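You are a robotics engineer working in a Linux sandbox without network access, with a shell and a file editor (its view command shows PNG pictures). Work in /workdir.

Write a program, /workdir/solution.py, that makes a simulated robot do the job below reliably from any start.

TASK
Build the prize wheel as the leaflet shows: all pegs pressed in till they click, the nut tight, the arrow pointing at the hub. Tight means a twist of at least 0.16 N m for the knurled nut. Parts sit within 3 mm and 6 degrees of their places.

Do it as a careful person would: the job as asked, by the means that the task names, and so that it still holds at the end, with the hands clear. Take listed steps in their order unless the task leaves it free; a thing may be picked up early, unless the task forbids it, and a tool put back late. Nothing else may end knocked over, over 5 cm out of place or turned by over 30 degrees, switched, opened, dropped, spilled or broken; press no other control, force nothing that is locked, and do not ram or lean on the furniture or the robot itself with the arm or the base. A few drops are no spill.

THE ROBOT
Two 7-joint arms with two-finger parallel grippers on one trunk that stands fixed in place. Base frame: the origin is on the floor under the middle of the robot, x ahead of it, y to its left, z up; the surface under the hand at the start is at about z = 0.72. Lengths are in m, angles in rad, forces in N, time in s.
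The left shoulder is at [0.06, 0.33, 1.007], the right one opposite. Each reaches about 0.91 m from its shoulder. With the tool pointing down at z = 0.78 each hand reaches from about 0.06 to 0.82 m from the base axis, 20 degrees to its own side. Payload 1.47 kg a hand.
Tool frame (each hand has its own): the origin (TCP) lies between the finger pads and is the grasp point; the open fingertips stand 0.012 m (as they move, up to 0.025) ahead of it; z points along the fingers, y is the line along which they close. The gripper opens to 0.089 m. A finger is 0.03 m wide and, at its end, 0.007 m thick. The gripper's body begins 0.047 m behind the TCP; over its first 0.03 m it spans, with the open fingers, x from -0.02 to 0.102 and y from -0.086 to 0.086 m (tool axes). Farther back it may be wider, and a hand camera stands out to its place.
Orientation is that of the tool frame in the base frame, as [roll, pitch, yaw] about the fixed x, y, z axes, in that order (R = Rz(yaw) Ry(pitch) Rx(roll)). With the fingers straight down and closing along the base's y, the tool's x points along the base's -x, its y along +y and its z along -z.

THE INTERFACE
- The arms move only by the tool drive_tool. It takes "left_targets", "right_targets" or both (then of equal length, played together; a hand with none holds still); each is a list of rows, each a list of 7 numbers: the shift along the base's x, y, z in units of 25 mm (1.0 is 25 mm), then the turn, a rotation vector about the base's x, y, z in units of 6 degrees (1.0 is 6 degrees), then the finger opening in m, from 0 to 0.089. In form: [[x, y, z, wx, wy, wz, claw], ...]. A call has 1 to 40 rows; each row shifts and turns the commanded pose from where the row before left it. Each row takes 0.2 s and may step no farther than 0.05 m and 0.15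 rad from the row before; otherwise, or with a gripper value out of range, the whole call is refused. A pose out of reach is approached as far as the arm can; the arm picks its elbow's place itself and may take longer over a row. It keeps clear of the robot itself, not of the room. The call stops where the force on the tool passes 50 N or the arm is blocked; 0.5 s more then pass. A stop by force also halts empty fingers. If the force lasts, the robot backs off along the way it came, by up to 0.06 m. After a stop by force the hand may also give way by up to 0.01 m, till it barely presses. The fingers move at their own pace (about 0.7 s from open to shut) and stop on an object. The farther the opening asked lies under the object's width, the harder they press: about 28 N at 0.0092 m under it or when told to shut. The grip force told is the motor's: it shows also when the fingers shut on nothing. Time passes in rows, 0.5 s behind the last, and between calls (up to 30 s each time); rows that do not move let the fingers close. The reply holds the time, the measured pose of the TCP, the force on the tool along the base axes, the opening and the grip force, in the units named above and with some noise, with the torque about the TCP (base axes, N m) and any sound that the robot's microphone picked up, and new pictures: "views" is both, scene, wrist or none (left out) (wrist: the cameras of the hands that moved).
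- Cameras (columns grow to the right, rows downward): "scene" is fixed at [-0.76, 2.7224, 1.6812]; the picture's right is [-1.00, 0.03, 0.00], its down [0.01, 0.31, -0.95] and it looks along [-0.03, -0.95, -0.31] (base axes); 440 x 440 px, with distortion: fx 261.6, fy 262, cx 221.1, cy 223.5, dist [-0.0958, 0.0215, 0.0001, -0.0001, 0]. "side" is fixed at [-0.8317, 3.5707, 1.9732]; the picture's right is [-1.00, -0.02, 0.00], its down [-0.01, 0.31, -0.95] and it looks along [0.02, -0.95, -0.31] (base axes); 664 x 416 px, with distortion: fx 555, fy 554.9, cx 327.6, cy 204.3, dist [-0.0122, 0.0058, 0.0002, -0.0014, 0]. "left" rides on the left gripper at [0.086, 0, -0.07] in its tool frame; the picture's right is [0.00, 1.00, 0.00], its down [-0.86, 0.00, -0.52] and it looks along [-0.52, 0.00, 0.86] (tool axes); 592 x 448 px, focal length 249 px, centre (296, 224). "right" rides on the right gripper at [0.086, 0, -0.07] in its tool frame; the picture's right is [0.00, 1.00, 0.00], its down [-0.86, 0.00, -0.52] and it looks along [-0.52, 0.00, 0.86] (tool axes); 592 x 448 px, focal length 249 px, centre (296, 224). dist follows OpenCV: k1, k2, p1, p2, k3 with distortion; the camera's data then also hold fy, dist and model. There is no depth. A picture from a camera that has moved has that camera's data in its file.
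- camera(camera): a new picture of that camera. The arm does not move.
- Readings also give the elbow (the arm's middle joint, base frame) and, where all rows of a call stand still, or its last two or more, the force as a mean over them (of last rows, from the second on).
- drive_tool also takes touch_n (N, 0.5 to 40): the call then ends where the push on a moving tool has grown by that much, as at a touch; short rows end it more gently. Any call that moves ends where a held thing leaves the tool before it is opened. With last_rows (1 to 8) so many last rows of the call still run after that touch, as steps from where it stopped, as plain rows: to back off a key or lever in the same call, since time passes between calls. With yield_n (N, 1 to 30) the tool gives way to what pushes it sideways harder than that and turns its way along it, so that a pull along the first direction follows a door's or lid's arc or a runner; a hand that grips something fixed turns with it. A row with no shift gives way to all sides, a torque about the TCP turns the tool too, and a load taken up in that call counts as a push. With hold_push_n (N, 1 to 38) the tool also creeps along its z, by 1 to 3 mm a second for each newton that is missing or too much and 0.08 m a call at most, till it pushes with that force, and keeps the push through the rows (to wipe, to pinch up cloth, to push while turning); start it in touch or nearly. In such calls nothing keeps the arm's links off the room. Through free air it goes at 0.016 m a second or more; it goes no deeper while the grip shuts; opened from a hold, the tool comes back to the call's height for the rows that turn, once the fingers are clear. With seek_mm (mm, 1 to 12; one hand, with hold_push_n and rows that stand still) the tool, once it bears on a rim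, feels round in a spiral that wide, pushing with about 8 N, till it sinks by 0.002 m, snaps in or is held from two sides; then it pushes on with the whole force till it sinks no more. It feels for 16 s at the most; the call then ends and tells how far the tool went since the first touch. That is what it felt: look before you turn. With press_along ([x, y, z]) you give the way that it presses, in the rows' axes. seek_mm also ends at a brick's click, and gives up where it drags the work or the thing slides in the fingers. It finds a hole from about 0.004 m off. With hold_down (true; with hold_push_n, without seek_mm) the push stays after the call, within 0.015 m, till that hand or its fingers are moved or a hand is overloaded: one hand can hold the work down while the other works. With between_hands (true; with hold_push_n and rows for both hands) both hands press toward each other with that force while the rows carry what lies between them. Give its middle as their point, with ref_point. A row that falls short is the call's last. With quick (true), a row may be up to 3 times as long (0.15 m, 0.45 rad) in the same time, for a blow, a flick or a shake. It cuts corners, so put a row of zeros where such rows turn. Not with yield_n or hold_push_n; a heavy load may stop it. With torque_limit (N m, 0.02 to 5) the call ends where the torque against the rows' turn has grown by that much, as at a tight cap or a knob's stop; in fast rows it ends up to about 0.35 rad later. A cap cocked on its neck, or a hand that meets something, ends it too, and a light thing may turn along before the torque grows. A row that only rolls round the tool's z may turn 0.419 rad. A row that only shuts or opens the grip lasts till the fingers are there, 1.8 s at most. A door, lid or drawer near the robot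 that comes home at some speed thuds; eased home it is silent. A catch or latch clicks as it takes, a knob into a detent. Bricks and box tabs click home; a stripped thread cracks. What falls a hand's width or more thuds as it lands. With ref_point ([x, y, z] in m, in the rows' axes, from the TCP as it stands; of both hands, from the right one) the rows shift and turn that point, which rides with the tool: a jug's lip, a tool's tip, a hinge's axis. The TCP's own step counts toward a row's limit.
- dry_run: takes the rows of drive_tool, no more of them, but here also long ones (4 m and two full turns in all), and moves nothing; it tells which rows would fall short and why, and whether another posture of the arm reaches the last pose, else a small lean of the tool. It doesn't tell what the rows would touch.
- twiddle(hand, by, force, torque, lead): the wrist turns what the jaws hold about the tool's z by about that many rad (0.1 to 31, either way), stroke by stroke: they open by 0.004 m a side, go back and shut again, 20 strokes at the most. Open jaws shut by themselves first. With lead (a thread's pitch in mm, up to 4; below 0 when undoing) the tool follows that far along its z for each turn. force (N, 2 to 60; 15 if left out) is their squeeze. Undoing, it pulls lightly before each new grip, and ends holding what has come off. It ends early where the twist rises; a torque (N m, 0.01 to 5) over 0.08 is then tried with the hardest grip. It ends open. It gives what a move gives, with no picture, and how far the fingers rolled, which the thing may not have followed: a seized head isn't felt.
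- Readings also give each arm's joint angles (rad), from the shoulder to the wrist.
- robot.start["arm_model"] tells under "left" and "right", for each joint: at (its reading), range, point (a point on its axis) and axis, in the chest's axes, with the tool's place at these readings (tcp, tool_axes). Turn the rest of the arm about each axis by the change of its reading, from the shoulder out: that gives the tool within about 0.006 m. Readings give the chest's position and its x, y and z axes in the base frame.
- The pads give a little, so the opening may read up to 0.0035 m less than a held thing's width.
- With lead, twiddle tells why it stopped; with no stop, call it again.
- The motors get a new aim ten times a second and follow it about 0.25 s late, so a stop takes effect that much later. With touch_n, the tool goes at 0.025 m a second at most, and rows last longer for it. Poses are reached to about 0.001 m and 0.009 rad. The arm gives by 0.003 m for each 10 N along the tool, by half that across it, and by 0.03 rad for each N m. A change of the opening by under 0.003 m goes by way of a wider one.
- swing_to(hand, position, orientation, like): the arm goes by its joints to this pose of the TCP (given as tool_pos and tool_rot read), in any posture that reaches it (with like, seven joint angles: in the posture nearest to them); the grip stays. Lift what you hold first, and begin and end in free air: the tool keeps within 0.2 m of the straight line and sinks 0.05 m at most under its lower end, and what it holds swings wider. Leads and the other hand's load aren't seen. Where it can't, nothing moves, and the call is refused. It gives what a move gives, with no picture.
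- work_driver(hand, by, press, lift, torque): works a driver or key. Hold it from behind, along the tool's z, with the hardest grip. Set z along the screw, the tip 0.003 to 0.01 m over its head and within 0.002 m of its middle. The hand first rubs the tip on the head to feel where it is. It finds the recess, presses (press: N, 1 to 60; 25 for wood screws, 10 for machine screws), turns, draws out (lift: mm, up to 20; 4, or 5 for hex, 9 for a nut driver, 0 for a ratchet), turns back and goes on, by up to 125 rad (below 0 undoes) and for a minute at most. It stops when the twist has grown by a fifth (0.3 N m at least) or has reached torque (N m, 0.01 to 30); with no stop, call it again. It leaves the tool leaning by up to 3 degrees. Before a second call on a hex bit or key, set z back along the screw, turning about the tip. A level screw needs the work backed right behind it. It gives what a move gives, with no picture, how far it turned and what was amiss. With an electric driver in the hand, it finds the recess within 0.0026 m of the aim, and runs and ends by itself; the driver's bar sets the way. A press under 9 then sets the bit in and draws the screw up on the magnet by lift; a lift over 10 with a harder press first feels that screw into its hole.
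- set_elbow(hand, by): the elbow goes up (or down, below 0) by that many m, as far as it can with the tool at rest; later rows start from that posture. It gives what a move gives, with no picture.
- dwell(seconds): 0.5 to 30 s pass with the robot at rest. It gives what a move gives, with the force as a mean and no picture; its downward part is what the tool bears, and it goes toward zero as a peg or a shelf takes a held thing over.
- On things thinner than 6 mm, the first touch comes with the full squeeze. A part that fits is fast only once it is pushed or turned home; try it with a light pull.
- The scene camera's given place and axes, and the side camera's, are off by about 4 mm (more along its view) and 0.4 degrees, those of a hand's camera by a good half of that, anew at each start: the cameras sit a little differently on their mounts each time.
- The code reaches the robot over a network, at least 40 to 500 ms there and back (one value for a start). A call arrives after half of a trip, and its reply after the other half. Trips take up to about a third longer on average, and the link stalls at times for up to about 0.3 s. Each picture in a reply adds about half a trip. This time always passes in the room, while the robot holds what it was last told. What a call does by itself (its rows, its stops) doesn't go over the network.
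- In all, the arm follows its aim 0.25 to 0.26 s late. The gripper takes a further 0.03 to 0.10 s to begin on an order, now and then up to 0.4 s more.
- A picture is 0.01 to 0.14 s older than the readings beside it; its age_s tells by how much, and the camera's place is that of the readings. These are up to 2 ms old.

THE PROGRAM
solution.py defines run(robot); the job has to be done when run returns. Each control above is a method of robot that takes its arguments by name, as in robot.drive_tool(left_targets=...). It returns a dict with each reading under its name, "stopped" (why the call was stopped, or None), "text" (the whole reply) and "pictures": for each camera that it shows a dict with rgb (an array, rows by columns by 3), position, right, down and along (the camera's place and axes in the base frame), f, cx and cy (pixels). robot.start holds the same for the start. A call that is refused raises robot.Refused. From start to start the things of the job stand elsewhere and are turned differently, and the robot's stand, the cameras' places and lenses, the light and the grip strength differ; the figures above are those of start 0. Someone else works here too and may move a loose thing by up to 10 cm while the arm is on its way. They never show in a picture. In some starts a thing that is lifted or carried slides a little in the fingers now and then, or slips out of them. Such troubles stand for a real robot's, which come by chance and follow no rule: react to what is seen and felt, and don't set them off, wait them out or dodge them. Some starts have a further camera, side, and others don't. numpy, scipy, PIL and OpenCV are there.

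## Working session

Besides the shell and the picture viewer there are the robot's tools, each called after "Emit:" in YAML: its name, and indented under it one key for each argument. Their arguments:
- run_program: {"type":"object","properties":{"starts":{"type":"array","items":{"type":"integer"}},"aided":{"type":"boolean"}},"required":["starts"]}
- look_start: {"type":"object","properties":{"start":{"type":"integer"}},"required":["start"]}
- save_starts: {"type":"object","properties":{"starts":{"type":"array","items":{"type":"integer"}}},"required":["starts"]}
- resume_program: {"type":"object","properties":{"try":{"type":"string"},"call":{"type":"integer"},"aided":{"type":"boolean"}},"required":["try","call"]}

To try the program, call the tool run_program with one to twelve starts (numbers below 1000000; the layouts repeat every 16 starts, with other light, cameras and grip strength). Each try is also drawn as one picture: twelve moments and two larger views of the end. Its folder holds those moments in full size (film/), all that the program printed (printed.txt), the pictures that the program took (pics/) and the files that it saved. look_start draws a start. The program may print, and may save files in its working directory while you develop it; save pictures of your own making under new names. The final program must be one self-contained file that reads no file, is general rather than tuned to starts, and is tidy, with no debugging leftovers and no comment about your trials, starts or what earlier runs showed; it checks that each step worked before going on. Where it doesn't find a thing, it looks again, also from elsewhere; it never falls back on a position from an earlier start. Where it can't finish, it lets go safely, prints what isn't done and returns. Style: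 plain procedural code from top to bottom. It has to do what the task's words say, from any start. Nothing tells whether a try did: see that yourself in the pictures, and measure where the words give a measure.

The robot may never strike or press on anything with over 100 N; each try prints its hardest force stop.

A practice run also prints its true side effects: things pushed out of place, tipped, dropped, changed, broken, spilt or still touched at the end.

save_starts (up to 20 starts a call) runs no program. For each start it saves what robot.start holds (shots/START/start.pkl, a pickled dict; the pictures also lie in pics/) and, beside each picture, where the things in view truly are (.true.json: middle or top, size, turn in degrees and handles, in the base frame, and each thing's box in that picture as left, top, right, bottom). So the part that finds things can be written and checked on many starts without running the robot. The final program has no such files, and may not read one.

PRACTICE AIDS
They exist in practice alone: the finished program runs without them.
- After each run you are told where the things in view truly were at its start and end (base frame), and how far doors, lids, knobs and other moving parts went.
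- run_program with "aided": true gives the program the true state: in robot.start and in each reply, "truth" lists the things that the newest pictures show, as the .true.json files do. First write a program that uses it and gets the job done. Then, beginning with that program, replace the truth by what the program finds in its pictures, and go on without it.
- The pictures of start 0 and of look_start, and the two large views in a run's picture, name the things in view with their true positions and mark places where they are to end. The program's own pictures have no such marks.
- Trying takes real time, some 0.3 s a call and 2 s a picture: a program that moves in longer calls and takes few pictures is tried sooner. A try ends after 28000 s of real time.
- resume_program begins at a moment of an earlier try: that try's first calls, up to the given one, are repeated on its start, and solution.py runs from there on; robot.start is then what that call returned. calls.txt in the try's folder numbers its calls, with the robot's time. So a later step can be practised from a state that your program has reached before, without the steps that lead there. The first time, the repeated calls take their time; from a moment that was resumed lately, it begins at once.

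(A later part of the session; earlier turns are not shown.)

```bash
cd /workdir && cat src/c_find.py
```

```text
# ---------------------------------------------------------------- finding the parts

CELL = 0.001
MAP_CORNER, MAP_SIZE = np.array([0.2, -0.8]), (900, 1600)
COLOURS = {"peg": 0, "arrow": 1, "bush": 2, "nut": 3, "post": 3, "wheel": 4, "rig": 5}
PART_COUNT = {"wheel": 1, "post": 1, "arrow": 1, "bush": 1, "nut": 1, "peg": 8}


def grid(*ranges):
    return np.stack(np.meshgrid(*ranges, indexing="ij"), -1).reshape(-1, len(ranges))


def ramp(values, nought, one):
    return ((values - nought) / (one - nought)).clip(0, 1)


def inner_points(model, count=60):
    points = np.random.default_rng(0).uniform(model["corners"].min(0), model["corners"].max(0), (40 * count, 3))
    depth = [(points @ body["planes"][:, :3].T + body["planes"][:, 3]).max(1) for body in model["solids"]]
    return points[np.min(depth, 0) < -0.0005][:count]


def attitudes(leans, headings, rolls=(0,)):
    return [about("z", heading) @ about("y", lean) @ about("x", roll)
            for lean in leans for heading in headings for roll in rolls]


INNER = {kind: inner_points(SHAPES[kind]) for kind in PART_COUNT}
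WASHER_ATTITUDES = [np.eye(3)] + attitudes((25, 50, 85), range(0, 360, 30))
ATTITUDES = {
    "peg": [np.eye(3)] + attitudes((30, 60, 90, 110), range(0, 360, 20)),
    "bush": WASHER_ATTITUDES,
    "nut": WASHER_ATTITUDES,
    "post": attitudes((0,), (0, 30, 60)) + attitudes((45, 70, 90, 110), range(0, 360, 15)),
    "arrow": attitudes((-25, 0, 20), range(0, 360, 15), (0, 90, 180, 270)) + attitudes((-90,), range(0, 360, 30)),
}


def cells(points):
    index = ((points[..., :2] - MAP_CORNER) / CELL + 0.5).astype(int)
    return index[..., 0].clip(0, MAP_SIZE[0] - 1), index[..., 1].clip(0, MAP_SIZE[1] - 1)


def height_map(scene):
    """How high the table and these things reach, for each square mm."""
    heights = np.full(MAP_SIZE, job["rig"]["pose"][2, 3] - 0.012, np.float32)
    for item in scene:
        for body in item["shape"]["solids"]:
            rows, columns = cells(carry(item["pose"], body["corners"]))
            window = heights[rows.min():rows.max() + 1, columns.min():columns.max() + 1]
            covered = np.zeros(window.shape, np.uint8)
            cv2.fillConvexPoly(covered, cv2.convexHull(np.c_[columns - columns.min(), rows - rows.min()].astype(np.int32)), 1)
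            normals = body["planes"][:, :3] @ item["pose"][:3, :3].T
            offsets = body["planes"][:, 3] - normals @ item["pose"][:3, 3]
            roof = normals[:, 2] > 0.05
            spots = (np.argwhere(covered) + (rows.min(), columns.min())) * CELL + MAP_CORNER
            top = ((-offsets[roof] - spots @ normals[roof, :2].T) / normals[roof, 2]).min(1)
            window[covered > 0] = np.maximum(window[covered > 0], top)
    return heights


def colours_of(view):
    """How well each pixel's colour suits each kind of thing. The board's brown is the measure for light and cast."""
    if "colours" not in view:
        board = np.array([1.17, 1.0, 0.88]) * np.median(view["image"])
        if "rig" in job:
            spots = carry(job["rig"]["pose"], grid(np.arange(-0.16, 0.165, 0.01), np.arange(-0.37, 0.375, 0.01), [0.001]))
            camera = camera_of(view)
            seen = in_sight(job["rig"], spots, view, camera, everything())
            seen &= ~hidden(carry(inverse(job["rig"]["pose"]), spots), carry(inverse(job["rig"]["pose"]), camera[:3, 3]),
                            SHAPES["rig"]["solids"])
            if seen.sum() > 30:
                shades = sample(view["image"], project(view, camera, spots[seen])[0])
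                shades = shades[np.argsort(shades.sum(1))]
                job["brown"][view["hand"]] = np.median(shades[len(shades) // 5:len(shades) * 3 // 5], 0)
            board = job["brown"].get(view["hand"], board)
        ratio = (view["image"] + 4) / (board.astype(np.float32) + 4)
        red, blue = np.log(ratio[..., 0] / ratio[..., 1]), np.log(ratio[..., 2] / ratio[..., 1])
        light, cold = np.log(ratio.mean(2)), blue - red
        view["colours"] = [
            ramp(4 * red + 1.6 * blue - light, 0.5, 0.9) * ramp(light, 0, -0.3) * ramp(np.abs(blue + 0.1), 0.45, 0.3)
            * ramp(red, 0.55, 0.42),
            ramp(red + 0.3 * light + 0.15 * blue, 0.12, 0.22) * ramp(red, 0.12, 0.2) * ramp(blue, 0.1, 0),
            np.maximum(ramp(blue, -0.3, -0.45) * ramp(red + 0.3 * blue, 0.2, 0.1), 0.7 * ramp(light, 0.6, 0.75)),
            ramp(cold, 0.04, 0.14) * ramp(cold, 0.7, 0.5),
            np.maximum(ramp(np.abs(red), 0.22, 0.35) * ramp(red - blue + 0.5, -0.1, 0.1), ramp(blue, -0.35, -0.5)),
            ramp(cold, 0.35, 0.55) * ramp(blue, 0.1, 0.25)]
    return view["colours"]


def colour_vote(kind, points, views):
    """How well the views agree on the kind's colour at these points, and how many of them see each point."""
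    total, count = np.zeros(points.shape[:-1]), np.zeros(points.shape[:-1])
    for view in views:
        pixels, local = project(view, camera_of(view), points)
        seen = sample(view["free"], pixels) * ramp(length(local), 0.6, 0.45) * (local[..., 2] > 0.02)
        total += seen * sample(colours_of(view)[COLOURS[kind]], pixels)
        count += seen
    return total / np.maximum(count, 1e-6), count


def colour_match(item, views, scene):
    """The share of the item's visible body that has its colour, and the share that is in sight."""
    points, total, count = carry(item["pose"], INNER[item["kind"]]), 0.0, 0
    for view in views:
        camera = camera_of(view)
        seen = in_sight(item, points, view, camera, scene)
        total += sample(colours_of(view)[COLOURS[item["kind"]]], project(view, camera, points[seen])[0]).sum()
        count += seen.sum()
    return total / max(count, 1), count / len(points)


def everything():
    return [job["rig"]] + job["parts"]


def views_on(point, views):
    """The views that show this point from near enough."""
    showing = []
    for view in views:
        pixels, local = project(view, camera_of(view), point)
        if local[2] > 0.03 and length(local) < 0.52 and sample(view["inside"], pixels) > 0.5:
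            showing.append(view)
    return showing


def find_rig(views):
    """A first pose of the board, from the blue plate on it, or None."""
    rows, columns = np.arange(0.2, 1.1, 0.004), np.arange(-0.7, 0.7, 0.004)
    spots, evidence, count = grid(rows, columns, [0.752]), 0, 0
    for view in views:
        pixels, local = project(view, camera_of(view), spots)
        seen = sample(view["free"], pixels) * (local[:, 2] > 0.02)
        evidence, count = evidence + seen * (2 * sample(colours_of(view)[COLOURS["rig"]], pixels) - 1), count + seen
    evidence = (evidence / np.maximum(count, 1)).reshape(len(rows), -1).astype(np.float32)
    best, found = 0.5, None
    offsets = grid(*[np.arange(-50, 51) * 0.004] * 2, [0])
    for heading in range(-30, 31, 2):
        beyond = (np.abs(offsets @ about("z", heading))[:, :2] - (0.1225, 0.1)).max(1)
        plate, border = beyond < 0, (beyond > 0) & (beyond < 0.03)
        pattern = (plate / plate.sum() - border / border.sum()).reshape(101, 101) / 2
        score = cv2.filter2D(evidence, -1, pattern.astype(np.float32), borderType=cv2.BORDER_CONSTANT)
        if score.max() > best:
            best, found = score.max(), frame(spots[score.argmax()], about("z", heading))
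    return found if found is None else found @ frame((0.0225, 0, -0.02))


def ground_map(scene):
    """The heights on which a loose part can rest, the floors of the holders included."""
    ground, rig = height_map([item for item in scene if item["kind"] in ("rig", "wheel")]), job["rig"]["pose"]
    for (x, y), size in [(spot, 5) for spot in HOLDERS] + [(POST_HOLDER, 11)]:
        hollow = grid(*[np.arange(-size, size + 0.1, 0.5)] * 2, [0]) + (x, y, 0)
        ground[cells(carry(rig, hollow / 1000))] = rig[2, 3]
    return ground


def depth_in_ground(item, ground):
    """How far the part would have to rise to rest on the ground; below zero if it floats."""
    corners = carry(item["pose"], item["shape"]["corners"])
    beside = corners[:, None] + np.vstack([ring(0.002, 0, count=4), np.zeros(3)])
    under = ground[cells(beside)]
    return max((under.min(1) - corners[:, 2]).max(), min((under.max(1) - corners[:, 2]).max(), 0))


def settle(item, views, scene, ground):
    """Sets a part that stands nearly upright exactly so, on what is under it."""
    if item["kind"] in ("bush", "nut") and item["pose"][2, 2] < 0:
        item["pose"] = item["pose"] @ frame(rotation=about("x", 180))
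    pose = item["pose"]
    if tilt(pose) < {"wheel": 1.5, "arrow": 5}.get(item["kind"], 9):
        lean = np.cross(pose[:3, 2], UP) / np.sinc(np.radians(tilt(pose)) / np.pi)
        level = dict(item, pose=nudged(pose, np.r_[0, 0, 0, lean], middle_of(item)))
        rise = depth_in_ground(level, ground)
        if abs(rise) < 0.006:
            item["pose"] = shifted(level["pose"], UP * rise)
            fit([item], [ON_ITS_FACE], views, (3, 2, 2), scene)


def likeness(item, views, scene):
    """From 0 to 1: how well the views bear out that the part is where it is thought to be."""
    edges, amount = edge_match(item, views, scene)
    colour, sight = colour_match(item, views, scene)
    return edges * min(1, 0.4 + colour) * min(1, sight / min(1.5, 0.4 * len(views) + 0.01), amount / 15)


def best_fit(kind, poses, views, scene, ground):
    """Fits the part from each of these poses and gives the best outcome with its score."""
    outcomes = []
    for pose in poses:
        item = thing(kind, pose)
        fit([item], [ANY_WAY], views, (7, 5, 4, 3, 2), scene)
        settle(item, views, scene, ground)
        misfit = ramp(np.abs(depth_in_ground(item, ground)), 0.002, 0.006)
        outcomes.append((likeness(item, views, scene) * (1 - 0.35 * misfit), item))
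    return max(outcomes, key=lambda outcome: outcome[0])


def likely_poses(kind, seed, views, ground, count):
    """The poses near the seed in which the part, resting on the ground, best fills its colour."""
    model, rotations = SHAPES[kind], np.array(ATTITUDES[kind])
    span = 0.4 * model["radius"] + 0.002
    middles = seed + grid(*[np.linspace(-span, span, 7)] * 2, [0])
    corners = np.einsum("rij,cj->rci", rotations, model["corners"][::1 + len(model["corners"]) // 40] - model["middle"])
    inner = np.einsum("rij,cj->rci", rotations, INNER[kind][:30] - model["middle"])
    middles = np.repeat(middles[None], len(rotations), 0)
    middles[..., 2] = (ground[cells(middles[:, :, None] + corners[:, None])] - corners[:, None, :, 2]).max(2)
    if kind in ("peg", "post"):
        middles = np.concatenate([middles, middles - 0.009 * UP * (rotations[:, None, 2:, 2] > 0.999)], 1)
    score = colour_vote(kind, middles[:, :, None] + inner[:, None], views)[0].mean(2)
    order = np.argsort(-score.max(1) - 0.1 * (rotations[:, 2, 2] > 0.999))[:count]
    return [frame(middles[r, score[r].argmax()] - rotations[r] @ model["middle"], rotations[r]) for r in order]


def sector_colours(pose, views, radii):
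    """The mean colour of each of the wheel's sectors, in steps of 3 degrees."""
    points = carry(pose, np.array([ring(radius, 10, count=120) for radius in radii]) / 1000)
    total, count = np.zeros((120, 3)), np.zeros((120, 1))
    for view in views:
        pixels = project(view, camera_of(view), points)[0]
        seen = sample(view["free"], pixels)[..., None]
        total, count = total + (seen * sample(view["image"], pixels)).sum(0), count + seen.sum(0)
    return total / np.maximum(count, 1e-6) + 4


def turn_wheel_to_pattern(item, views):
    """Turns the wheel's frame so that the red sector with the 1 lies between its first and second hole."""
    shades = np.log(sector_colours(item["pose"], views, (28, 34, 40, 82)))
    shades -= shades.mean(1, keepdims=True)
    pattern = np.tile(np.repeat([[2, -1, -1], [0, 0, 0], [-2, 1.5, 0.5], [1, 0.7, -1.7]], 15, 0), (2, 1))
    steps = int(np.argmax([(np.roll(shades, -k, 0) * pattern).sum() for k in range(60)]))
    pose = item["pose"] @ frame(rotation=about("z", 3 * steps - 1.5))
    digits = sector_colours(pose, views, range(44, 72, 2))[:, 1]
    ink = [digits[k + 3:k + 13].mean() - min(digits[k + 2:k + 4].mean(), digits[k + 12:k + 14].mean()) for k in (0, 60)]
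    item["pose"] = pose @ frame(rotation=about("z", 180 * (ink[0] > ink[1])))


def find_wheel(views, scene):
    rig = job["rig"]["pose"]
    rows, columns = np.arange(-0.32, 0.25, 0.004), np.arange(-0.6, 0.6, 0.004)
    beyond = length(grid(*[np.arange(-30, 31) * 0.004] * 2)).reshape(61, 61)
    disc, border = (beyond > 0.02) & (beyond < 0.088), (beyond > 0.095) & (beyond < 0.12)
    pattern, outcomes = (disc / disc.sum() - border / border.sum()).astype(np.float32), []
    for height in (0.002, 0.012, 0.027, 0.042, 0.06):
        spots = carry(rig, grid(rows, columns, [height]))
        vote, count = colour_vote("wheel", spots, views)
        score = cv2.filter2D((vote ** 2 * (count > 1.2)).reshape(len(rows), -1).astype(np.float32), -1, pattern)
        if score.max() > 0.25:
            item = thing("wheel", frame(spots[score.argmax()] - 0.01 * UP))
            near = views_on(middle_of(item), views)
            fit([item], [(0.02, 0.02, 0.02, 0.3, 0.3, FIXED)], near, (16, 12, 9, 6, 4), scene)
            turn_wheel_to_pattern(item, near)
            fit([item], [ANY_WAY], near, (5, 4, 3, 2), scene)
            outcomes.append((edge_match(item, near, scene)[0], item, near))
    score, item, near = max(outcomes, key=lambda outcome: outcome[0], default=(0, None, None))
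    if score < 0.5:
        return []
    turn_wheel_to_pattern(item, near)
    fit([item], [ANY_WAY], near, (4, 3, 2), scene)
    settle(item, near, scene, ground_map(scene))
    return [item]


def seeds_for(kind, views, ground):
    """Spots on the table with the kind's colour, each with a rank; a patch of about the part's size ranks highest."""
    rows, columns = np.arange(-0.24, 0.24, 0.002), np.arange(-0.62, 0.62, 0.002)
    local = grid(rows, columns, [0])
    spots, seeds, ranks = carry(job["rig"]["pose"], local), [], []
    spots[:, 2] = cv2.dilate(ground, np.ones((5, 5)))[cells(spots)]
    usual = 1 - 0.5 * ((local[:, 0] < -0.215) | (local[:, 0] > 0.18) | (spots[:, 2] > job["rig"]["pose"][2, 3] + 0.0205))
    spots[:, 2] = cv2.morphologyEx(ground, cv2.MORPH_OPEN, np.ones((35, 35)))[cells(spots)]
    for heights in {"peg": [(0.006,), (0.015, 0.028)], "post": [(0.009,), (0.025, 0.05)]}.get(kind, [(0.007,)]):
        votes = [colour_vote(kind, spots + UP * height, views) for height in heights]
        vote = np.mean([share * ramp(count, 1.2, 2.2) for share, count in votes], 0).reshape(len(rows), -1)
        core = cv2.GaussianBlur(vote, (0, 0), 1.5 if kind == "peg" else 2.5)
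        rank = (core - 0.9 * cv2.GaussianBlur(vote, (0, 0), 12)).ravel() * usual
        seeds.append(spots[core.ravel() > 0.4] + UP * np.mean(heights))
        ranks.append(rank[core.ravel() > 0.4].clip(0.01))
    return np.vstack(seeds), np.concatenate(ranks)


def outside_of(item, points):
    """About how far these points lie outside the part."""
    local = carry(inverse(item["pose"]), points)
    return np.min([(local @ body["planes"][:, :3].T + body["planes"][:, 3]).max(1) for body in item["shape"]["solids"]], 0)


def overlaps(item, scene):
    inner = carry(item["pose"], INNER[item["kind"]])
    return any((outside_of(other, inner) < 0).mean() > 0.2 for other in scene if other["kind"] not in ("rig", "wheel"))


def find_parts(kind, wanted, views, scene):
    """Up to so many parts of this kind that the views show and that aren't in the scene yet."""
    if kind == "wheel":
        return find_wheel(views, scene)
    ground, found, doubtful = ground_map(scene), [], []
    seeds, ranks = seeds_for(kind, views, ground)
    for item in scene:
        if item["kind"] not in ("rig", "wheel"):
            ranks[outside_of(item, seeds) < 0.005] = 0
    for _ in range(20 + 2 * wanted):
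        if len(found) == wanted or not ranks.any():
            break
        seed = seeds[ranks.argmax()]
        ranks[length(seeds - seed) < 0.01] = 0
        near = views_on(seed, views)
        poses = likely_poses(kind, seed, near, ground, 10 if kind == "arrow" else 6)
        score, item = best_fit(kind, poses, near, scene + found, ground)
        note("seed", kind, seed.round(3), round(score, 2), middle_of(item).round(4), round(tilt(item["pose"])))
        if score > 0.62 and not overlaps(item, scene + found):
            found.append(item)
            ranks[outside_of(item, seeds) < 0.006] = 0
        elif score > 0.48:
            doubtful.append((score, item))
    for _, item in sorted(doubtful, key=lambda outcome: -outcome[0]):
        if len(found) < wanted and not overlaps(item, scene + found):
            found.append(item)
    return found


def note(*words):
    pass
```

```bash
cd /workdir && cat src/d_plan.py
```

```text
# ---------------------------------------------------------------- choosing hand and grasp

SHOULDERS = {hand: np.array([0.06, 0.33 * SIDE[hand], 1.007]) for hand in HANDS}
UPPER_ARM, FOREARM, ELBOW_SET, WRIST_SET, WRIST_TO_TCP = 0.2976, 0.3512, 0.2225, 0.076, 0.247
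FINGER_ROOM = 0.006
COST_OF_A_MOVE = 4.0
NO_WAY = 1000.0


def grasps_on(centre, basis, width, half_a, half_b, contact, lows, pitches):
    """Grasps across two opposite sides. In the plane of the pads, b is the part's upright and a the way the tool leans.

    The fingertips are set so that they keep off a floor under b, and off one under a as well where they have to.
    """
    touched = grid(np.arange(-contact, contact + 0.5), np.arange(-half_b, half_b + 0.1, 0.5))
    grasps = []
    for pitch in pitches:
        sin, cos = np.sin(np.radians(pitch)), np.cos(np.radians(pitch))
        for a in {round(1.7 - half_a + 15 * cos, 1)} | ({0.0} if pitch <= 30 else set()):
            for low in lows:
                b = low + 15 * sin
                offsets = touched - (a, b)
                held = touched[(np.abs(offsets @ (cos, -sin)) < 14.5) & (np.abs(offsets @ (sin, cos) - 20) < 18.5)]
                span = length(np.ptp(held, axis=0)) if len(held) else 0
                if span >= 4.5 and (pitch >= 20 or a == 0):
                    for flip in (0, 180):
                        tip = frame(np.array([a, 0, b]) / 1000, about("y", pitch) @ FINGERS_DOWN @ about("z", flip))
                        pose = frame(np.array(centre) / 1000, basis) @ tip @ frame(-UP * fingertip(width / 1000))
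                        grasps.append((pose, width / 1000, (6 / min(span, 16)) ** 2 + 0.3 * (a / 10) ** 2))
    return grasps


def grasp_table(grasps):
    poses, widths, costs = zip(*grasps)
    return dict(poses=np.array(poses), widths=np.array(widths), costs=np.array(costs))


SLIGHT, STEEP = (0, 4, 8, 12, 16, 20), (25, 30, 35, 40, 45, 50, 60, 75, 90)
GRASPS = {
    "peg": grasp_table(grasps_on((0, 0, 20), np.eye(3), 12.4, 6.2, 11, 0, (-17, -14, -10, -6, 0), SLIGHT + STEEP)),
    "bush": grasp_table(grasps_on((0, 0, 0), np.eye(3), 27, 4, 6, 0, (-15, -10, -3.7, -1.5), SLIGHT + STEEP)),
    "nut": grasp_table(grasps_on((0, 0, 0), np.eye(3), 29.4, 4, 7, 0, (-15, -10, -4.5, -2), SLIGHT + STEEP)),
    "wheel": grasp_table(grasps_on((0, 0, 22), np.eye(3), 35, 18, 10, 0, (-8,), SLIGHT[:4])),
    "post": grasp_table(grasps_on((0, 0, 40), np.eye(3), 18, 9, 22, 9, (-15, -4, 6), SLIGHT + STEEP)),
    "arrow": grasp_table(
        grasps_on((0, 0, 7), np.eye(3), 22, 11, 7, 11, (-5, -2), SLIGHT + STEEP[:6])
        + grasps_on((0, 0, 7), about("z", 180), 22, 11, 7, 11, (-5, -2), SLIGHT[1:])
        + grasps_on((0, 0, 7), about("x", 180), 22, 11, 7, 11, (-5,), (0,) + STEEP[2:6])
        + grasps_on((0, 0, 7), about("x", 90), 14, 11, 11, 11, (-8,), (0,) + STEEP[2:6])
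        + grasps_on((0, 0, 7), about("x", -90), 14, 11, 11, 11, (-8,), (0,) + STEEP[2:6])),
}
ROUND = np.array([frame(rotation=about("z", angle)) for angle in range(0, 360, 15)])
EITHER_FACE = np.vstack([ROUND, ROUND @ frame(rotation=about("x", 180))])
SYMMETRIES = {"peg": ROUND, "bush": EITHER_FACE, "nut": EITHER_FACE, "wheel": ROUND, "post": ROUND[::6], "arrow": ROUND[:1]}
MOST_LEAN = {"peg": 17, "bush": 21, "nut": 1.5, "wheel": 9, "post": 17, "arrow": 17}


def skin(solids, spacing):
    """Points all over these bodies' surfaces, about so far apart."""
    points = []
    for body in solids:
        corners = body["corners"]
        for triangle in corners[ConvexHull(corners).simplices]:
            count = int(length(triangle - np.roll(triangle, 1, 0)).max() / spacing * 2) + 1
            shares = grid(*[np.linspace(0, 1, count + 1)] * 2)
            shares = shares[shares.sum(1) < 1.001]
            points.append(np.c_[shares, 1 - shares.sum(1)] @ triangle)
    points = np.vstack([body["corners"] for body in solids] + points)
    return points[np.unique((points / spacing).round(), axis=0, return_index=True)[1]]


@cache
def gripper_points(width):
    """Points on the fingers, from shut on this width to a little open, and on the rest of the hand."""
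    half, tip, far = width * 500, fingertip(width) * 1000, (width / 2 + FINGER_ROOM) * 1000
    fingers = np.array([(x, side * y, tip - back) for x in np.linspace(-15, 15, 5) for side in (1, -1)
                        for back in (0, 6, 13, 20, 30, 40) for y in (half + 0.5, far + 7 + back / 4)]) / 1000
    rest = finger_solids(width + 2 * FINGER_ROOM)[1::2] + [
        box(55, 102, -45, 45, -120, -47), box(-40, 60, -55, 55, -150, -85), lathe([(50, -150), (50, -290)], count=8)]
    return fingers, skin(rest, 0.022)


def leaflet_zone():
    """The room kept free for the leaflet that stands behind the board."""
    zone = shape([solid(rect(180, 450, -340, 340, -12), rect(268, 450, -340, 340, 265))], spacing=100)
    return dict(kind="leaflet", shape=zone, pose=job["rig"]["pose"])


def widened(heights, reach):
    return cv2.dilate(heights, cv2.getStructuringElement(cv2.MORPH_ELLIPSE, (2 * reach + 1,) * 2))


def obstacle_maps(without):
    """The height map without this part, with everything widened by 1, 3, 6 and 12 mm."""
    maps = [height_map([item for item in everything() if item is not without] + [leaflet_zone()])]
    for reach in (1, 2, 3, 6):
        maps.append(widened(maps[-1], reach))
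    return maps[1:]


def clearance(tools, points, heights):
    """For each tool pose, how far these points of the tool stay above the heights."""
    least = []
    for batch in np.array_split(tools.astype(np.float32), len(tools) // 1000 + 1):
        world = points.astype(np.float32) @ batch[:, :3, :3].transpose(0, 2, 1) + batch[:, None, :3, 3]
        least.append((world[..., 2] - heights[cells(world)]).min(1))
    return np.concatenate(least)


def crowding(tools, width, maps):
    """A cost for how near the hand comes to other things."""
    fingers, rest = gripper_points(width)
    cost = np.full(len(tools), NO_WAY)
    clear = np.flatnonzero(clearance(tools, fingers, maps[0]) > 0.0012)
    clear = clear[clearance(tools[clear], rest, maps[3]) > 0.003]
    cost[clear] = 3.0
    for heights, level in ((maps[1], 0.8), (maps[2], 0.2), (maps[3], 0.0)):
        clear = clear[clearance(tools[clear], fingers, heights) > 0.0012]
        cost[clear] = level
    return cost


def dot(a, b):
    return (a * b).sum(-1)


def unit(vectors):
    return vectors / length(vectors)[..., None].clip(1e-9)


def strain(hand, tools):
    """A cost for how near the arm, elbow up, is to the end of its reach or of its wrist's range."""
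    place, across, along = tools[..., :3, 3] - SHOULDERS[hand], tools[..., :3, 0], tools[..., :3, 2]
    offset = outward = unit(place * (1, 1, 0))
    for _ in range(4):
        wrist = place - WRIST_TO_TCP * along - WRIST_SET * offset
        span, level = length(wrist), unit(wrist * (1, 1, 0))
        bend = np.arccos(((FOREARM ** 2 + span ** 2 - UPPER_ARM ** 2) / (2 * FOREARM * span)).clip(-1, 1))
        slope = (np.arcsin(wrist[..., 2] / span) - bend - ELBOW_SET)[..., None]
        forearm = level * np.cos(slope) + UP * np.sin(slope)
        offset = unit(forearm - along * dot(forearm, along)[..., None])
    under = level * np.sin(slope) - UP * np.cos(slope)
    twist = np.degrees(np.abs(np.arctan2(dot(along, np.cross(UP, level)), dot(along, under))))
    flex = np.degrees(np.arccos(dot(forearm, along).clip(-1, 1)))
    roll = np.degrees(np.arccos(dot(offset, across).clip(-1, 1)))
    upright = across - (along - UP) * (across[..., 2] / (along[..., 2] - 1).clip(max=-1e-6))[..., None]
    roll = np.maximum(roll, np.degrees(np.arccos(dot(outward, upright).clip(-1, 1))))
    lifted = length(wrist + 0.06 * UP)
    cost = 3 * ramp(span, 0.615, 0.64) ** 2 + 0.5 * ramp(roll, 100, 150) + ramp(flex, 35, 20) + ramp(twist, 60, 95)
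    possible = (span < 0.64) & (lifted < 0.646) & (span > 0.24) & (roll < 150) & (flex > 20) & (flex < 140) & (twist < 95)
    return np.where(possible, cost, NO_WAY)


def grasp_costs(kind, poses, grasps, maps, most_lean=None):
    """The cost of having the part at each pose, by pose, hand, symmetry and grasp. Fitting a part allows less lean."""
    tools = np.asarray(poses)[:, None, None] @ SYMMETRIES[kind][:, None] @ grasps["poses"]
    lean = np.degrees(np.arccos(-tools[..., 2, 2].clip(-1, 1)))
    askew = np.degrees(np.arcsin(np.abs(tools[..., 2, 1]).clip(0, 1)))
    cost = (lean / (10 if most_lean else 45)) ** 2 + (askew / 10) ** 2 + grasps["costs"] / 2
    worth = np.nonzero((lean <= (most_lean or 61)) & (askew < (30 if kind in ("arrow", "post") else 9)))
    costs = np.full((len(tools), 2) + tools.shape[1:3], NO_WAY)
    tools, widths = tools[worth], grasps["widths"][worth[2]]
    strains, crowded = np.array([strain(hand, tools) for hand in HANDS]), np.full(len(tools), NO_WAY)
    for width in set(widths):
        chosen = (widths == width) & (strains.min(0) < NO_WAY)
        crowded[chosen] = crowding(tools[chosen], width, maps)
    for k in range(2):
        costs[worth[0], k, worth[1], worth[2]] = cost[worth] + strains[k] + crowded
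    return costs


def best_turn(kind, costs):
    """Costs by pose, hand and grasp. Only the wheel shows how it is turned, so there each turn is a grasp of its own."""
    return costs.reshape(len(costs), 2, -1) if kind == "wheel" else costs.min(2)


def free_spots(maps, radius):
    """Spots on the board, well apart, with nothing within this radius."""
    rig, spots = job["rig"]["pose"], []
    around = np.vstack([ring(r, 0, count=int(300 * r) + 1) for r in np.arange(0, radius, 0.012)])
    local = grid(np.arange(-0.135, 0.1, 0.01), np.arange(-0.34, 0.35, 0.01), [0])
    for spot in carry(rig, local[np.argsort(length(local - (-0.17, 0, 0)))]):
        flat = np.abs(maps[2][cells(spot + around)] - rig[2, 3]).max() < 0.001
        if flat and all(length(spot - other) > 0.07 for other in spots):
            spots.append(spot)
    return spots[:10]


def resting_places(kind, maps):
    """Where the part can be set down on its way: the pose it is let go in, the pose it then has, and how deep it goes in."""
    rig, places = job["rig"]["pose"], []
    headings = range(0, 360, 30)
    rotations = {"peg": attitudes((90,), headings), "wheel": attitudes((0,), headings[::2]),
                 "post": attitudes((0,), headings[:3]) + attitudes((90,), headings),
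                 "arrow": attitudes((0, -90), headings)}.get(kind, [np.eye(3)] + attitudes((45,), headings))
    corners, middle = SHAPES[kind]["corners"], SHAPES[kind]["middle"]
    for spot in free_spots(maps, SHAPES[kind]["radius"] + 0.004):
        for rotation in rotations:
            poses = [frame(spot - turned @ middle * (1, 1, 0) - UP * (corners @ turned[2]).min(), turned)
                     for turned in (rotation, np.eye(3) if kind in ("bush", "nut") else rotation)]
            places.append((*poses, 0.0))
    for x, y in HOLDERS if kind == "peg" else ():
        pose = rig @ frame((x / 1000, y / 1000, 0.002))
        if maps[2][cells(pose[:3, 3])] < rig[2, 3] + 0.009:
            places.append((pose, shifted(pose, -0.002 * UP), 0.006))
    return places


def whims(item, size):
    """Random extra costs for a part that has given trouble, so that the next attempt differs."""
    return job["dice"].random(size) * min(job["troubles"].get(item["kind"], 0), 4) * 0.7


def plan_move(item, seat):
    """The next move of a loose part on the cheapest way to its seat, or None if there is no way."""
    kind, maps = item["kind"], obstacle_maps(item)
    picks = grasp_costs(kind, [item["pose"]], GRASPS[kind], maps)
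    picks += whims(item, picks.shape[1:]) + np.array([0.3 * (hand != job["hand"]) for hand in HANDS])[:, None, None]
    first = best_turn(kind, picks)[0]
    final = best_turn(kind, grasp_costs(kind, [seat], GRASPS[kind], maps, MOST_LEAN[kind]))
    places, onward = [(seat, seat, None)], final
    if (first + final[0]).min() > COST_OF_A_MOVE + 1:
        places += resting_places(kind, maps)
    if len(places) > 1:
        down, up = [np.concatenate([best_turn(kind, grasp_costs(kind, [place[k] for place in places[n:n + 20]], GRASPS[kind], maps))
                                    for n in range(1, len(places), 20)]) for k in (0, 1)]
        for _ in range(3):
            rest = (up + onward.min(0)).min((1, 2)) + COST_OF_A_MOVE
            onward = np.concatenate([final, down + rest[:, None, None]])
    total = first + onward.min(0)
    if total.min() >= NO_WAY:
        return None
    side, index = np.unravel_index(total.argmin(), total.shape)
    hand, (goal, after, depth) = HANDS[side], places[onward[:, side, index].argmin()]
    if kind == "wheel":
        symmetry, index = divmod(index, len(GRASPS[kind]["widths"]))
    else:
        tools = item["pose"] @ SYMMETRIES[kind] @ GRASPS[kind]["poses"][index]
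        symmetry = (picks[0, side, :, index] + turning(hand, tools)).argmin()
    grasp = SYMMETRIES[kind][symmetry] @ GRASPS[kind]["poses"][index]
    note("plan", kind, hand, "cost", total.min().round(2), "to", "seat" if depth is None else goal[:3, 3].round(3), round(tilt(goal)),
         "lean", round(180 - tilt(item["pose"] @ grasp)), "pitch", round(180 - tilt(grasp)))
    return dict(hand=hand, grasp=grasp, width=GRASPS[kind]["widths"][index], goal=goal, after=after, depth=depth)


def turning(hand, tools):
    """A small cost for how far the hand has to turn to these poses."""
    now = lean_and_heading(hand, tool_pose(hand), True)[1]
    return np.array([0.15 * abs(lean_and_heading(hand, tool)[1] - now) if tool[2, 2] < -0.3 else 0 for tool in tools])


def plan_placing(hand, goal, most_lean):
    """The goal, turned as suits the hand best where the held part's symmetry allows it, or None."""
    item = job["held"]
    grasps = grasp_table([(inverse(job["grip"]), job["width"], 0.0)])
    costs = grasp_costs(item["kind"], [goal], grasps, obstacle_maps(item), most_lean)[0, HANDS.index(hand), :, 0]
    goals = goal @ SYMMETRIES[item["kind"]]
    costs = costs + turning(hand, goals @ grasps["poses"][0])
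    best = 0 if item["kind"] == "wheel" else costs.argmin()
    return goals[best] if costs[best] < NO_WAY else None


def pair_peg_and_hole(holes, due):
    """The loose peg and the hole among those due that are best done next, with an eye on all that follow."""
    pegs = [item for item in job["parts"] if item["kind"] == "peg" and not item["fitted"]]
    finals = grasp_costs("peg", [peg_seat(hole) for hole in holes], GRASPS["peg"], obstacle_maps(None), MOST_LEAN["peg"]).min(2)
    usable = finals.min((0, 1)) < NO_WAY
    grasps = {key: values[usable] for key, values in GRASPS["peg"].items()}
    extra = np.array([0.3 * (hand != job["hand"]) for hand in HANDS])[:, None]
    costs = np.array([(grasp_costs("peg", [peg["pose"]], grasps, obstacle_maps(peg)).min(2) + finals[..., usable] + extra)
                      .min((1, 2), initial=NO_WAY) + whims(peg, 1) for peg in pegs])
    costs = np.minimum(costs, 20 + 5 * np.isin(holes, due))
    pairs = [(costs[p, h] + 100 * (holes[h] not in due), p, h) for p, h in zip(*linear_sum_assignment(costs - 100 * np.isin(holes, due)))]
    _, p, h = min(pairs)
    return pegs[p], holes[h]
```

```bash
cd /workdir && cat src/e_move.py
```

```text
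# ---------------------------------------------------------------- moving the arms

class Setback(Exception):
    """A step didn't work; the table is looked over again and the step tried anew."""


def ask(control, **arguments):
    job["reply"] = getattr(job["robot"], control)(**arguments)
    return job["reply"]


def reading(hand, name):
    return np.array(job["reply"][f"{hand}_{name}"])


def tool_pose(hand):
    return frame(reading(hand, "tool_pos"), Rotation.from_euler("xyz", reading(hand, "tool_rot")).as_matrix())


def bearing(hand, pose):
    return np.arctan2(pose[1, 3] - SHOULDERS[hand][1], pose[0, 3] - SHOULDERS[hand][0])


def lean_and_heading(hand, pose, as_it_stands=False):
    """The tool's lean off the vertical, and its turn about it, counted on the side that the wrist can get to."""
    lean = np.cross(-UP, pose[:3, 2]) / np.sinc(1 - tilt(pose) / 180)
    across = turn(-lean) @ pose[:3, 0]
    middle = bearing(hand, pose) + (SIDE[hand] * reading(hand, "joint angles")[6] if as_it_stands else 0)
    return lean, middle + wrap(np.arctan2(across[1], across[0]) - middle)


def drive(hand, steps, **options):
    """Plays these steps, each a shift in m and a turn in rad, at the hand's present opening."""
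    rows = [[*map(float, np.r_[step[:3] / 0.025, step[3:] / np.radians(6)]), float(job["gap"][hand])] for step in steps]
    for first in range(0, len(rows), 40):
        reply = ask("drive_tool", **{f"{hand}_targets": rows[first:first + 40]}, views="none", **options)
        note("drive", hand, len(rows), options)
        if job["held"]:
            job["held"]["pose"] = tool_pose(hand) @ job["grip"]
            check_hold(hand)
        if reply["stopped"]:
            return reply["stopped"]
    return None


def check_hold(hand):
    """Raises a setback if the fingers aren't on the held part any more."""
    if reading(hand, "finger_gap") < job["width"] - 0.005:
        lose(job["held"])
        raise Setback("the fingers are empty")


def lose(item):
    job["lost_at"] = middle_of(item)
    job["parts"] = [other for other in job["parts"] if other is not item]
    if item is job["held"]:
        job["held"] = None


def set_gap(hand, gap):
    job["gap"][hand] = float(np.clip(gap, 0, WIDE_OPEN))
    drive(hand, [np.zeros(6)])


def difference(pose, goal):
    return np.r_[goal[:3, 3] - pose[:3, 3], rotvec(goal[:3, :3] @ pose[:3, :3].T)]


def step_to(hand, goal, stride=0.02, **options):
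    """A short straight move from where the tool is."""
    change = difference(tool_pose(hand), goal)
    count = int(max(length(change[:3]) / stride, length(change[3:]) / 0.1)) + 1
    return drive(hand, [change / count] * count, **options)


def true_up(hand, goal, within):
    """Corrects the tool's pose until it is within this distance of the goal, and tells whether it is about there."""
    for _ in range(4):
        change = difference(tool_pose(hand), goal)
        if length(change[:3]) < within and length(change[3:]) < 0.015:
            break
        step_to(hand, goal)
    change = difference(tool_pose(hand), goal)
    return length(change[:3]) < within + 0.002 and length(change[3:]) < 0.04


def poses_between(hand, start, goal, stride, angle):
    (lean0, heading0), (lean1, heading1) = lean_and_heading(hand, start, True), lean_and_heading(hand, goal)
    if length(difference(start, goal)[3:]) < 0.3:
        heading1 = heading0 + wrap(heading1 - heading0)
    count = int(max(length(goal[:3, 3] - start[:3, 3]) / stride, (length(lean1 - lean0) + abs(heading1 - heading0)) / angle)) + 1
    return [frame(start[:3, 3] + share * (goal[:3, 3] - start[:3, 3]),
                  turn(lean0 + share * (lean1 - lean0)) @ turn(UP * (heading0 + share * (heading1 - heading0))) @ FINGERS_DOWN)
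            for share in np.linspace(0, 1, count + 1)]


def at_height(pose, height):
    return shifted(pose, UP * max(height - pose[2, 3], 0))


def swing(hand, goal):
    """Goes to the goal by the joints, ending with the elbow up."""
    side, angle = SIDE[hand], bearing(hand, goal)
    like = [-side * angle, 0.3, 0, 1.7, 0, 1.14, side * (lean_and_heading(hand, goal)[1] - angle)]
    ask("swing_to", hand=hand, position=goal[:3, 3].tolist(), like=[float(joint) for joint in like],
        orientation=Rotation.from_matrix(goal[:3, :3]).as_euler("xyz").tolist())
    note("swing", hand)


def straighten_arm(hand):
    """Brings the arm back to its usual posture, high over the near side of the table."""
    now = tool_pose(hand)
    step_to(hand, at_height(now, 0.97), 0.04)
    angle = np.clip(bearing(hand, now), -0.4, 0.4)
    swing(hand, frame(SHOULDERS[hand] + about("z", np.degrees(angle)) @ (0.52, 0, -0.04), turn(UP * angle) @ FINGERS_DOWN))


def fly(hand, goal):
    """Up as far as the things on the way need, across, and down to the goal."""
    start, item = tool_pose(hand), job["held"]
    points = np.vstack(gripper_points(round(max(job["gap"][hand], reading(hand, "finger_gap")), 2)))
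    if item:
        points = np.vstack([points, carry(job["grip"], np.vstack([item["shape"]["corners"], item["shape"]["points"][::4]]))])
    way = np.array(poses_between(hand, start, goal, 0.01, 0.08))
    height = (way[:, 2, 3] - clearance(way, points, obstacle_maps(item)[3])).max() + 0.012
    stops = [start, at_height(start, height), at_height(goal, height), goal]
    stride, angle = (0.04, 0.14) if item else (0.07, 0.3)
    steps = []
    for a, b in zip(stops, stops[1:]):
        if np.abs(a - b).max() > 1e-4:
            upright = length(a[:2, 3] - b[:2, 3]) < 1e-6
            poses = poses_between(hand, a, b, 0.025 if upright else stride, angle)
            steps += [difference(p, q) for p, q in zip(poses, poses[1:])] + [np.zeros(6)]
    stopped = drive(hand, steps, **({} if item else {"quick": True}))
    if stopped:
        raise Setback(stopped)


def travel(hand, goal, within=0.003):
    """Takes the hand through free air to the goal, once the other hand is out of the way."""
    if job["hand"] != hand:
        other, job["hand"] = job["hand"], hand
        if other:
            park(other)
    if abs(reading(hand, "joint angles")[0] + SIDE[hand] * bearing(hand, tool_pose(hand))) > 1.3 and not job["held"]:
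        straighten_arm(hand)
    fly(hand, goal)
    if length(difference(tool_pose(hand), goal)[:3]) > 0.02 or not true_up(hand, goal, within):
        straighten_arm(hand)
        fly(hand, goal)
        if not true_up(hand, goal, within):
            raise Setback("the arm didn't get there")


def parking_place(hand):
    return frame((0.48, 0.56 * SIDE[hand], 0.95), about("z", 20 * SIDE[hand]) @ FINGERS_DOWN)


def park(hand):
    job["gap"][hand] = WIDE_OPEN
    fly(hand, parking_place(hand))


def look(hand):
    reply = ask("camera", camera=hand)
    view = make_view(reply["pictures"][hand], hand, tool_pose(hand), float(reading(hand, "finger_gap")))
    if job["held"]:
        job["held"]["pose"] = view["tool"] @ job["grip"]
    return view
```

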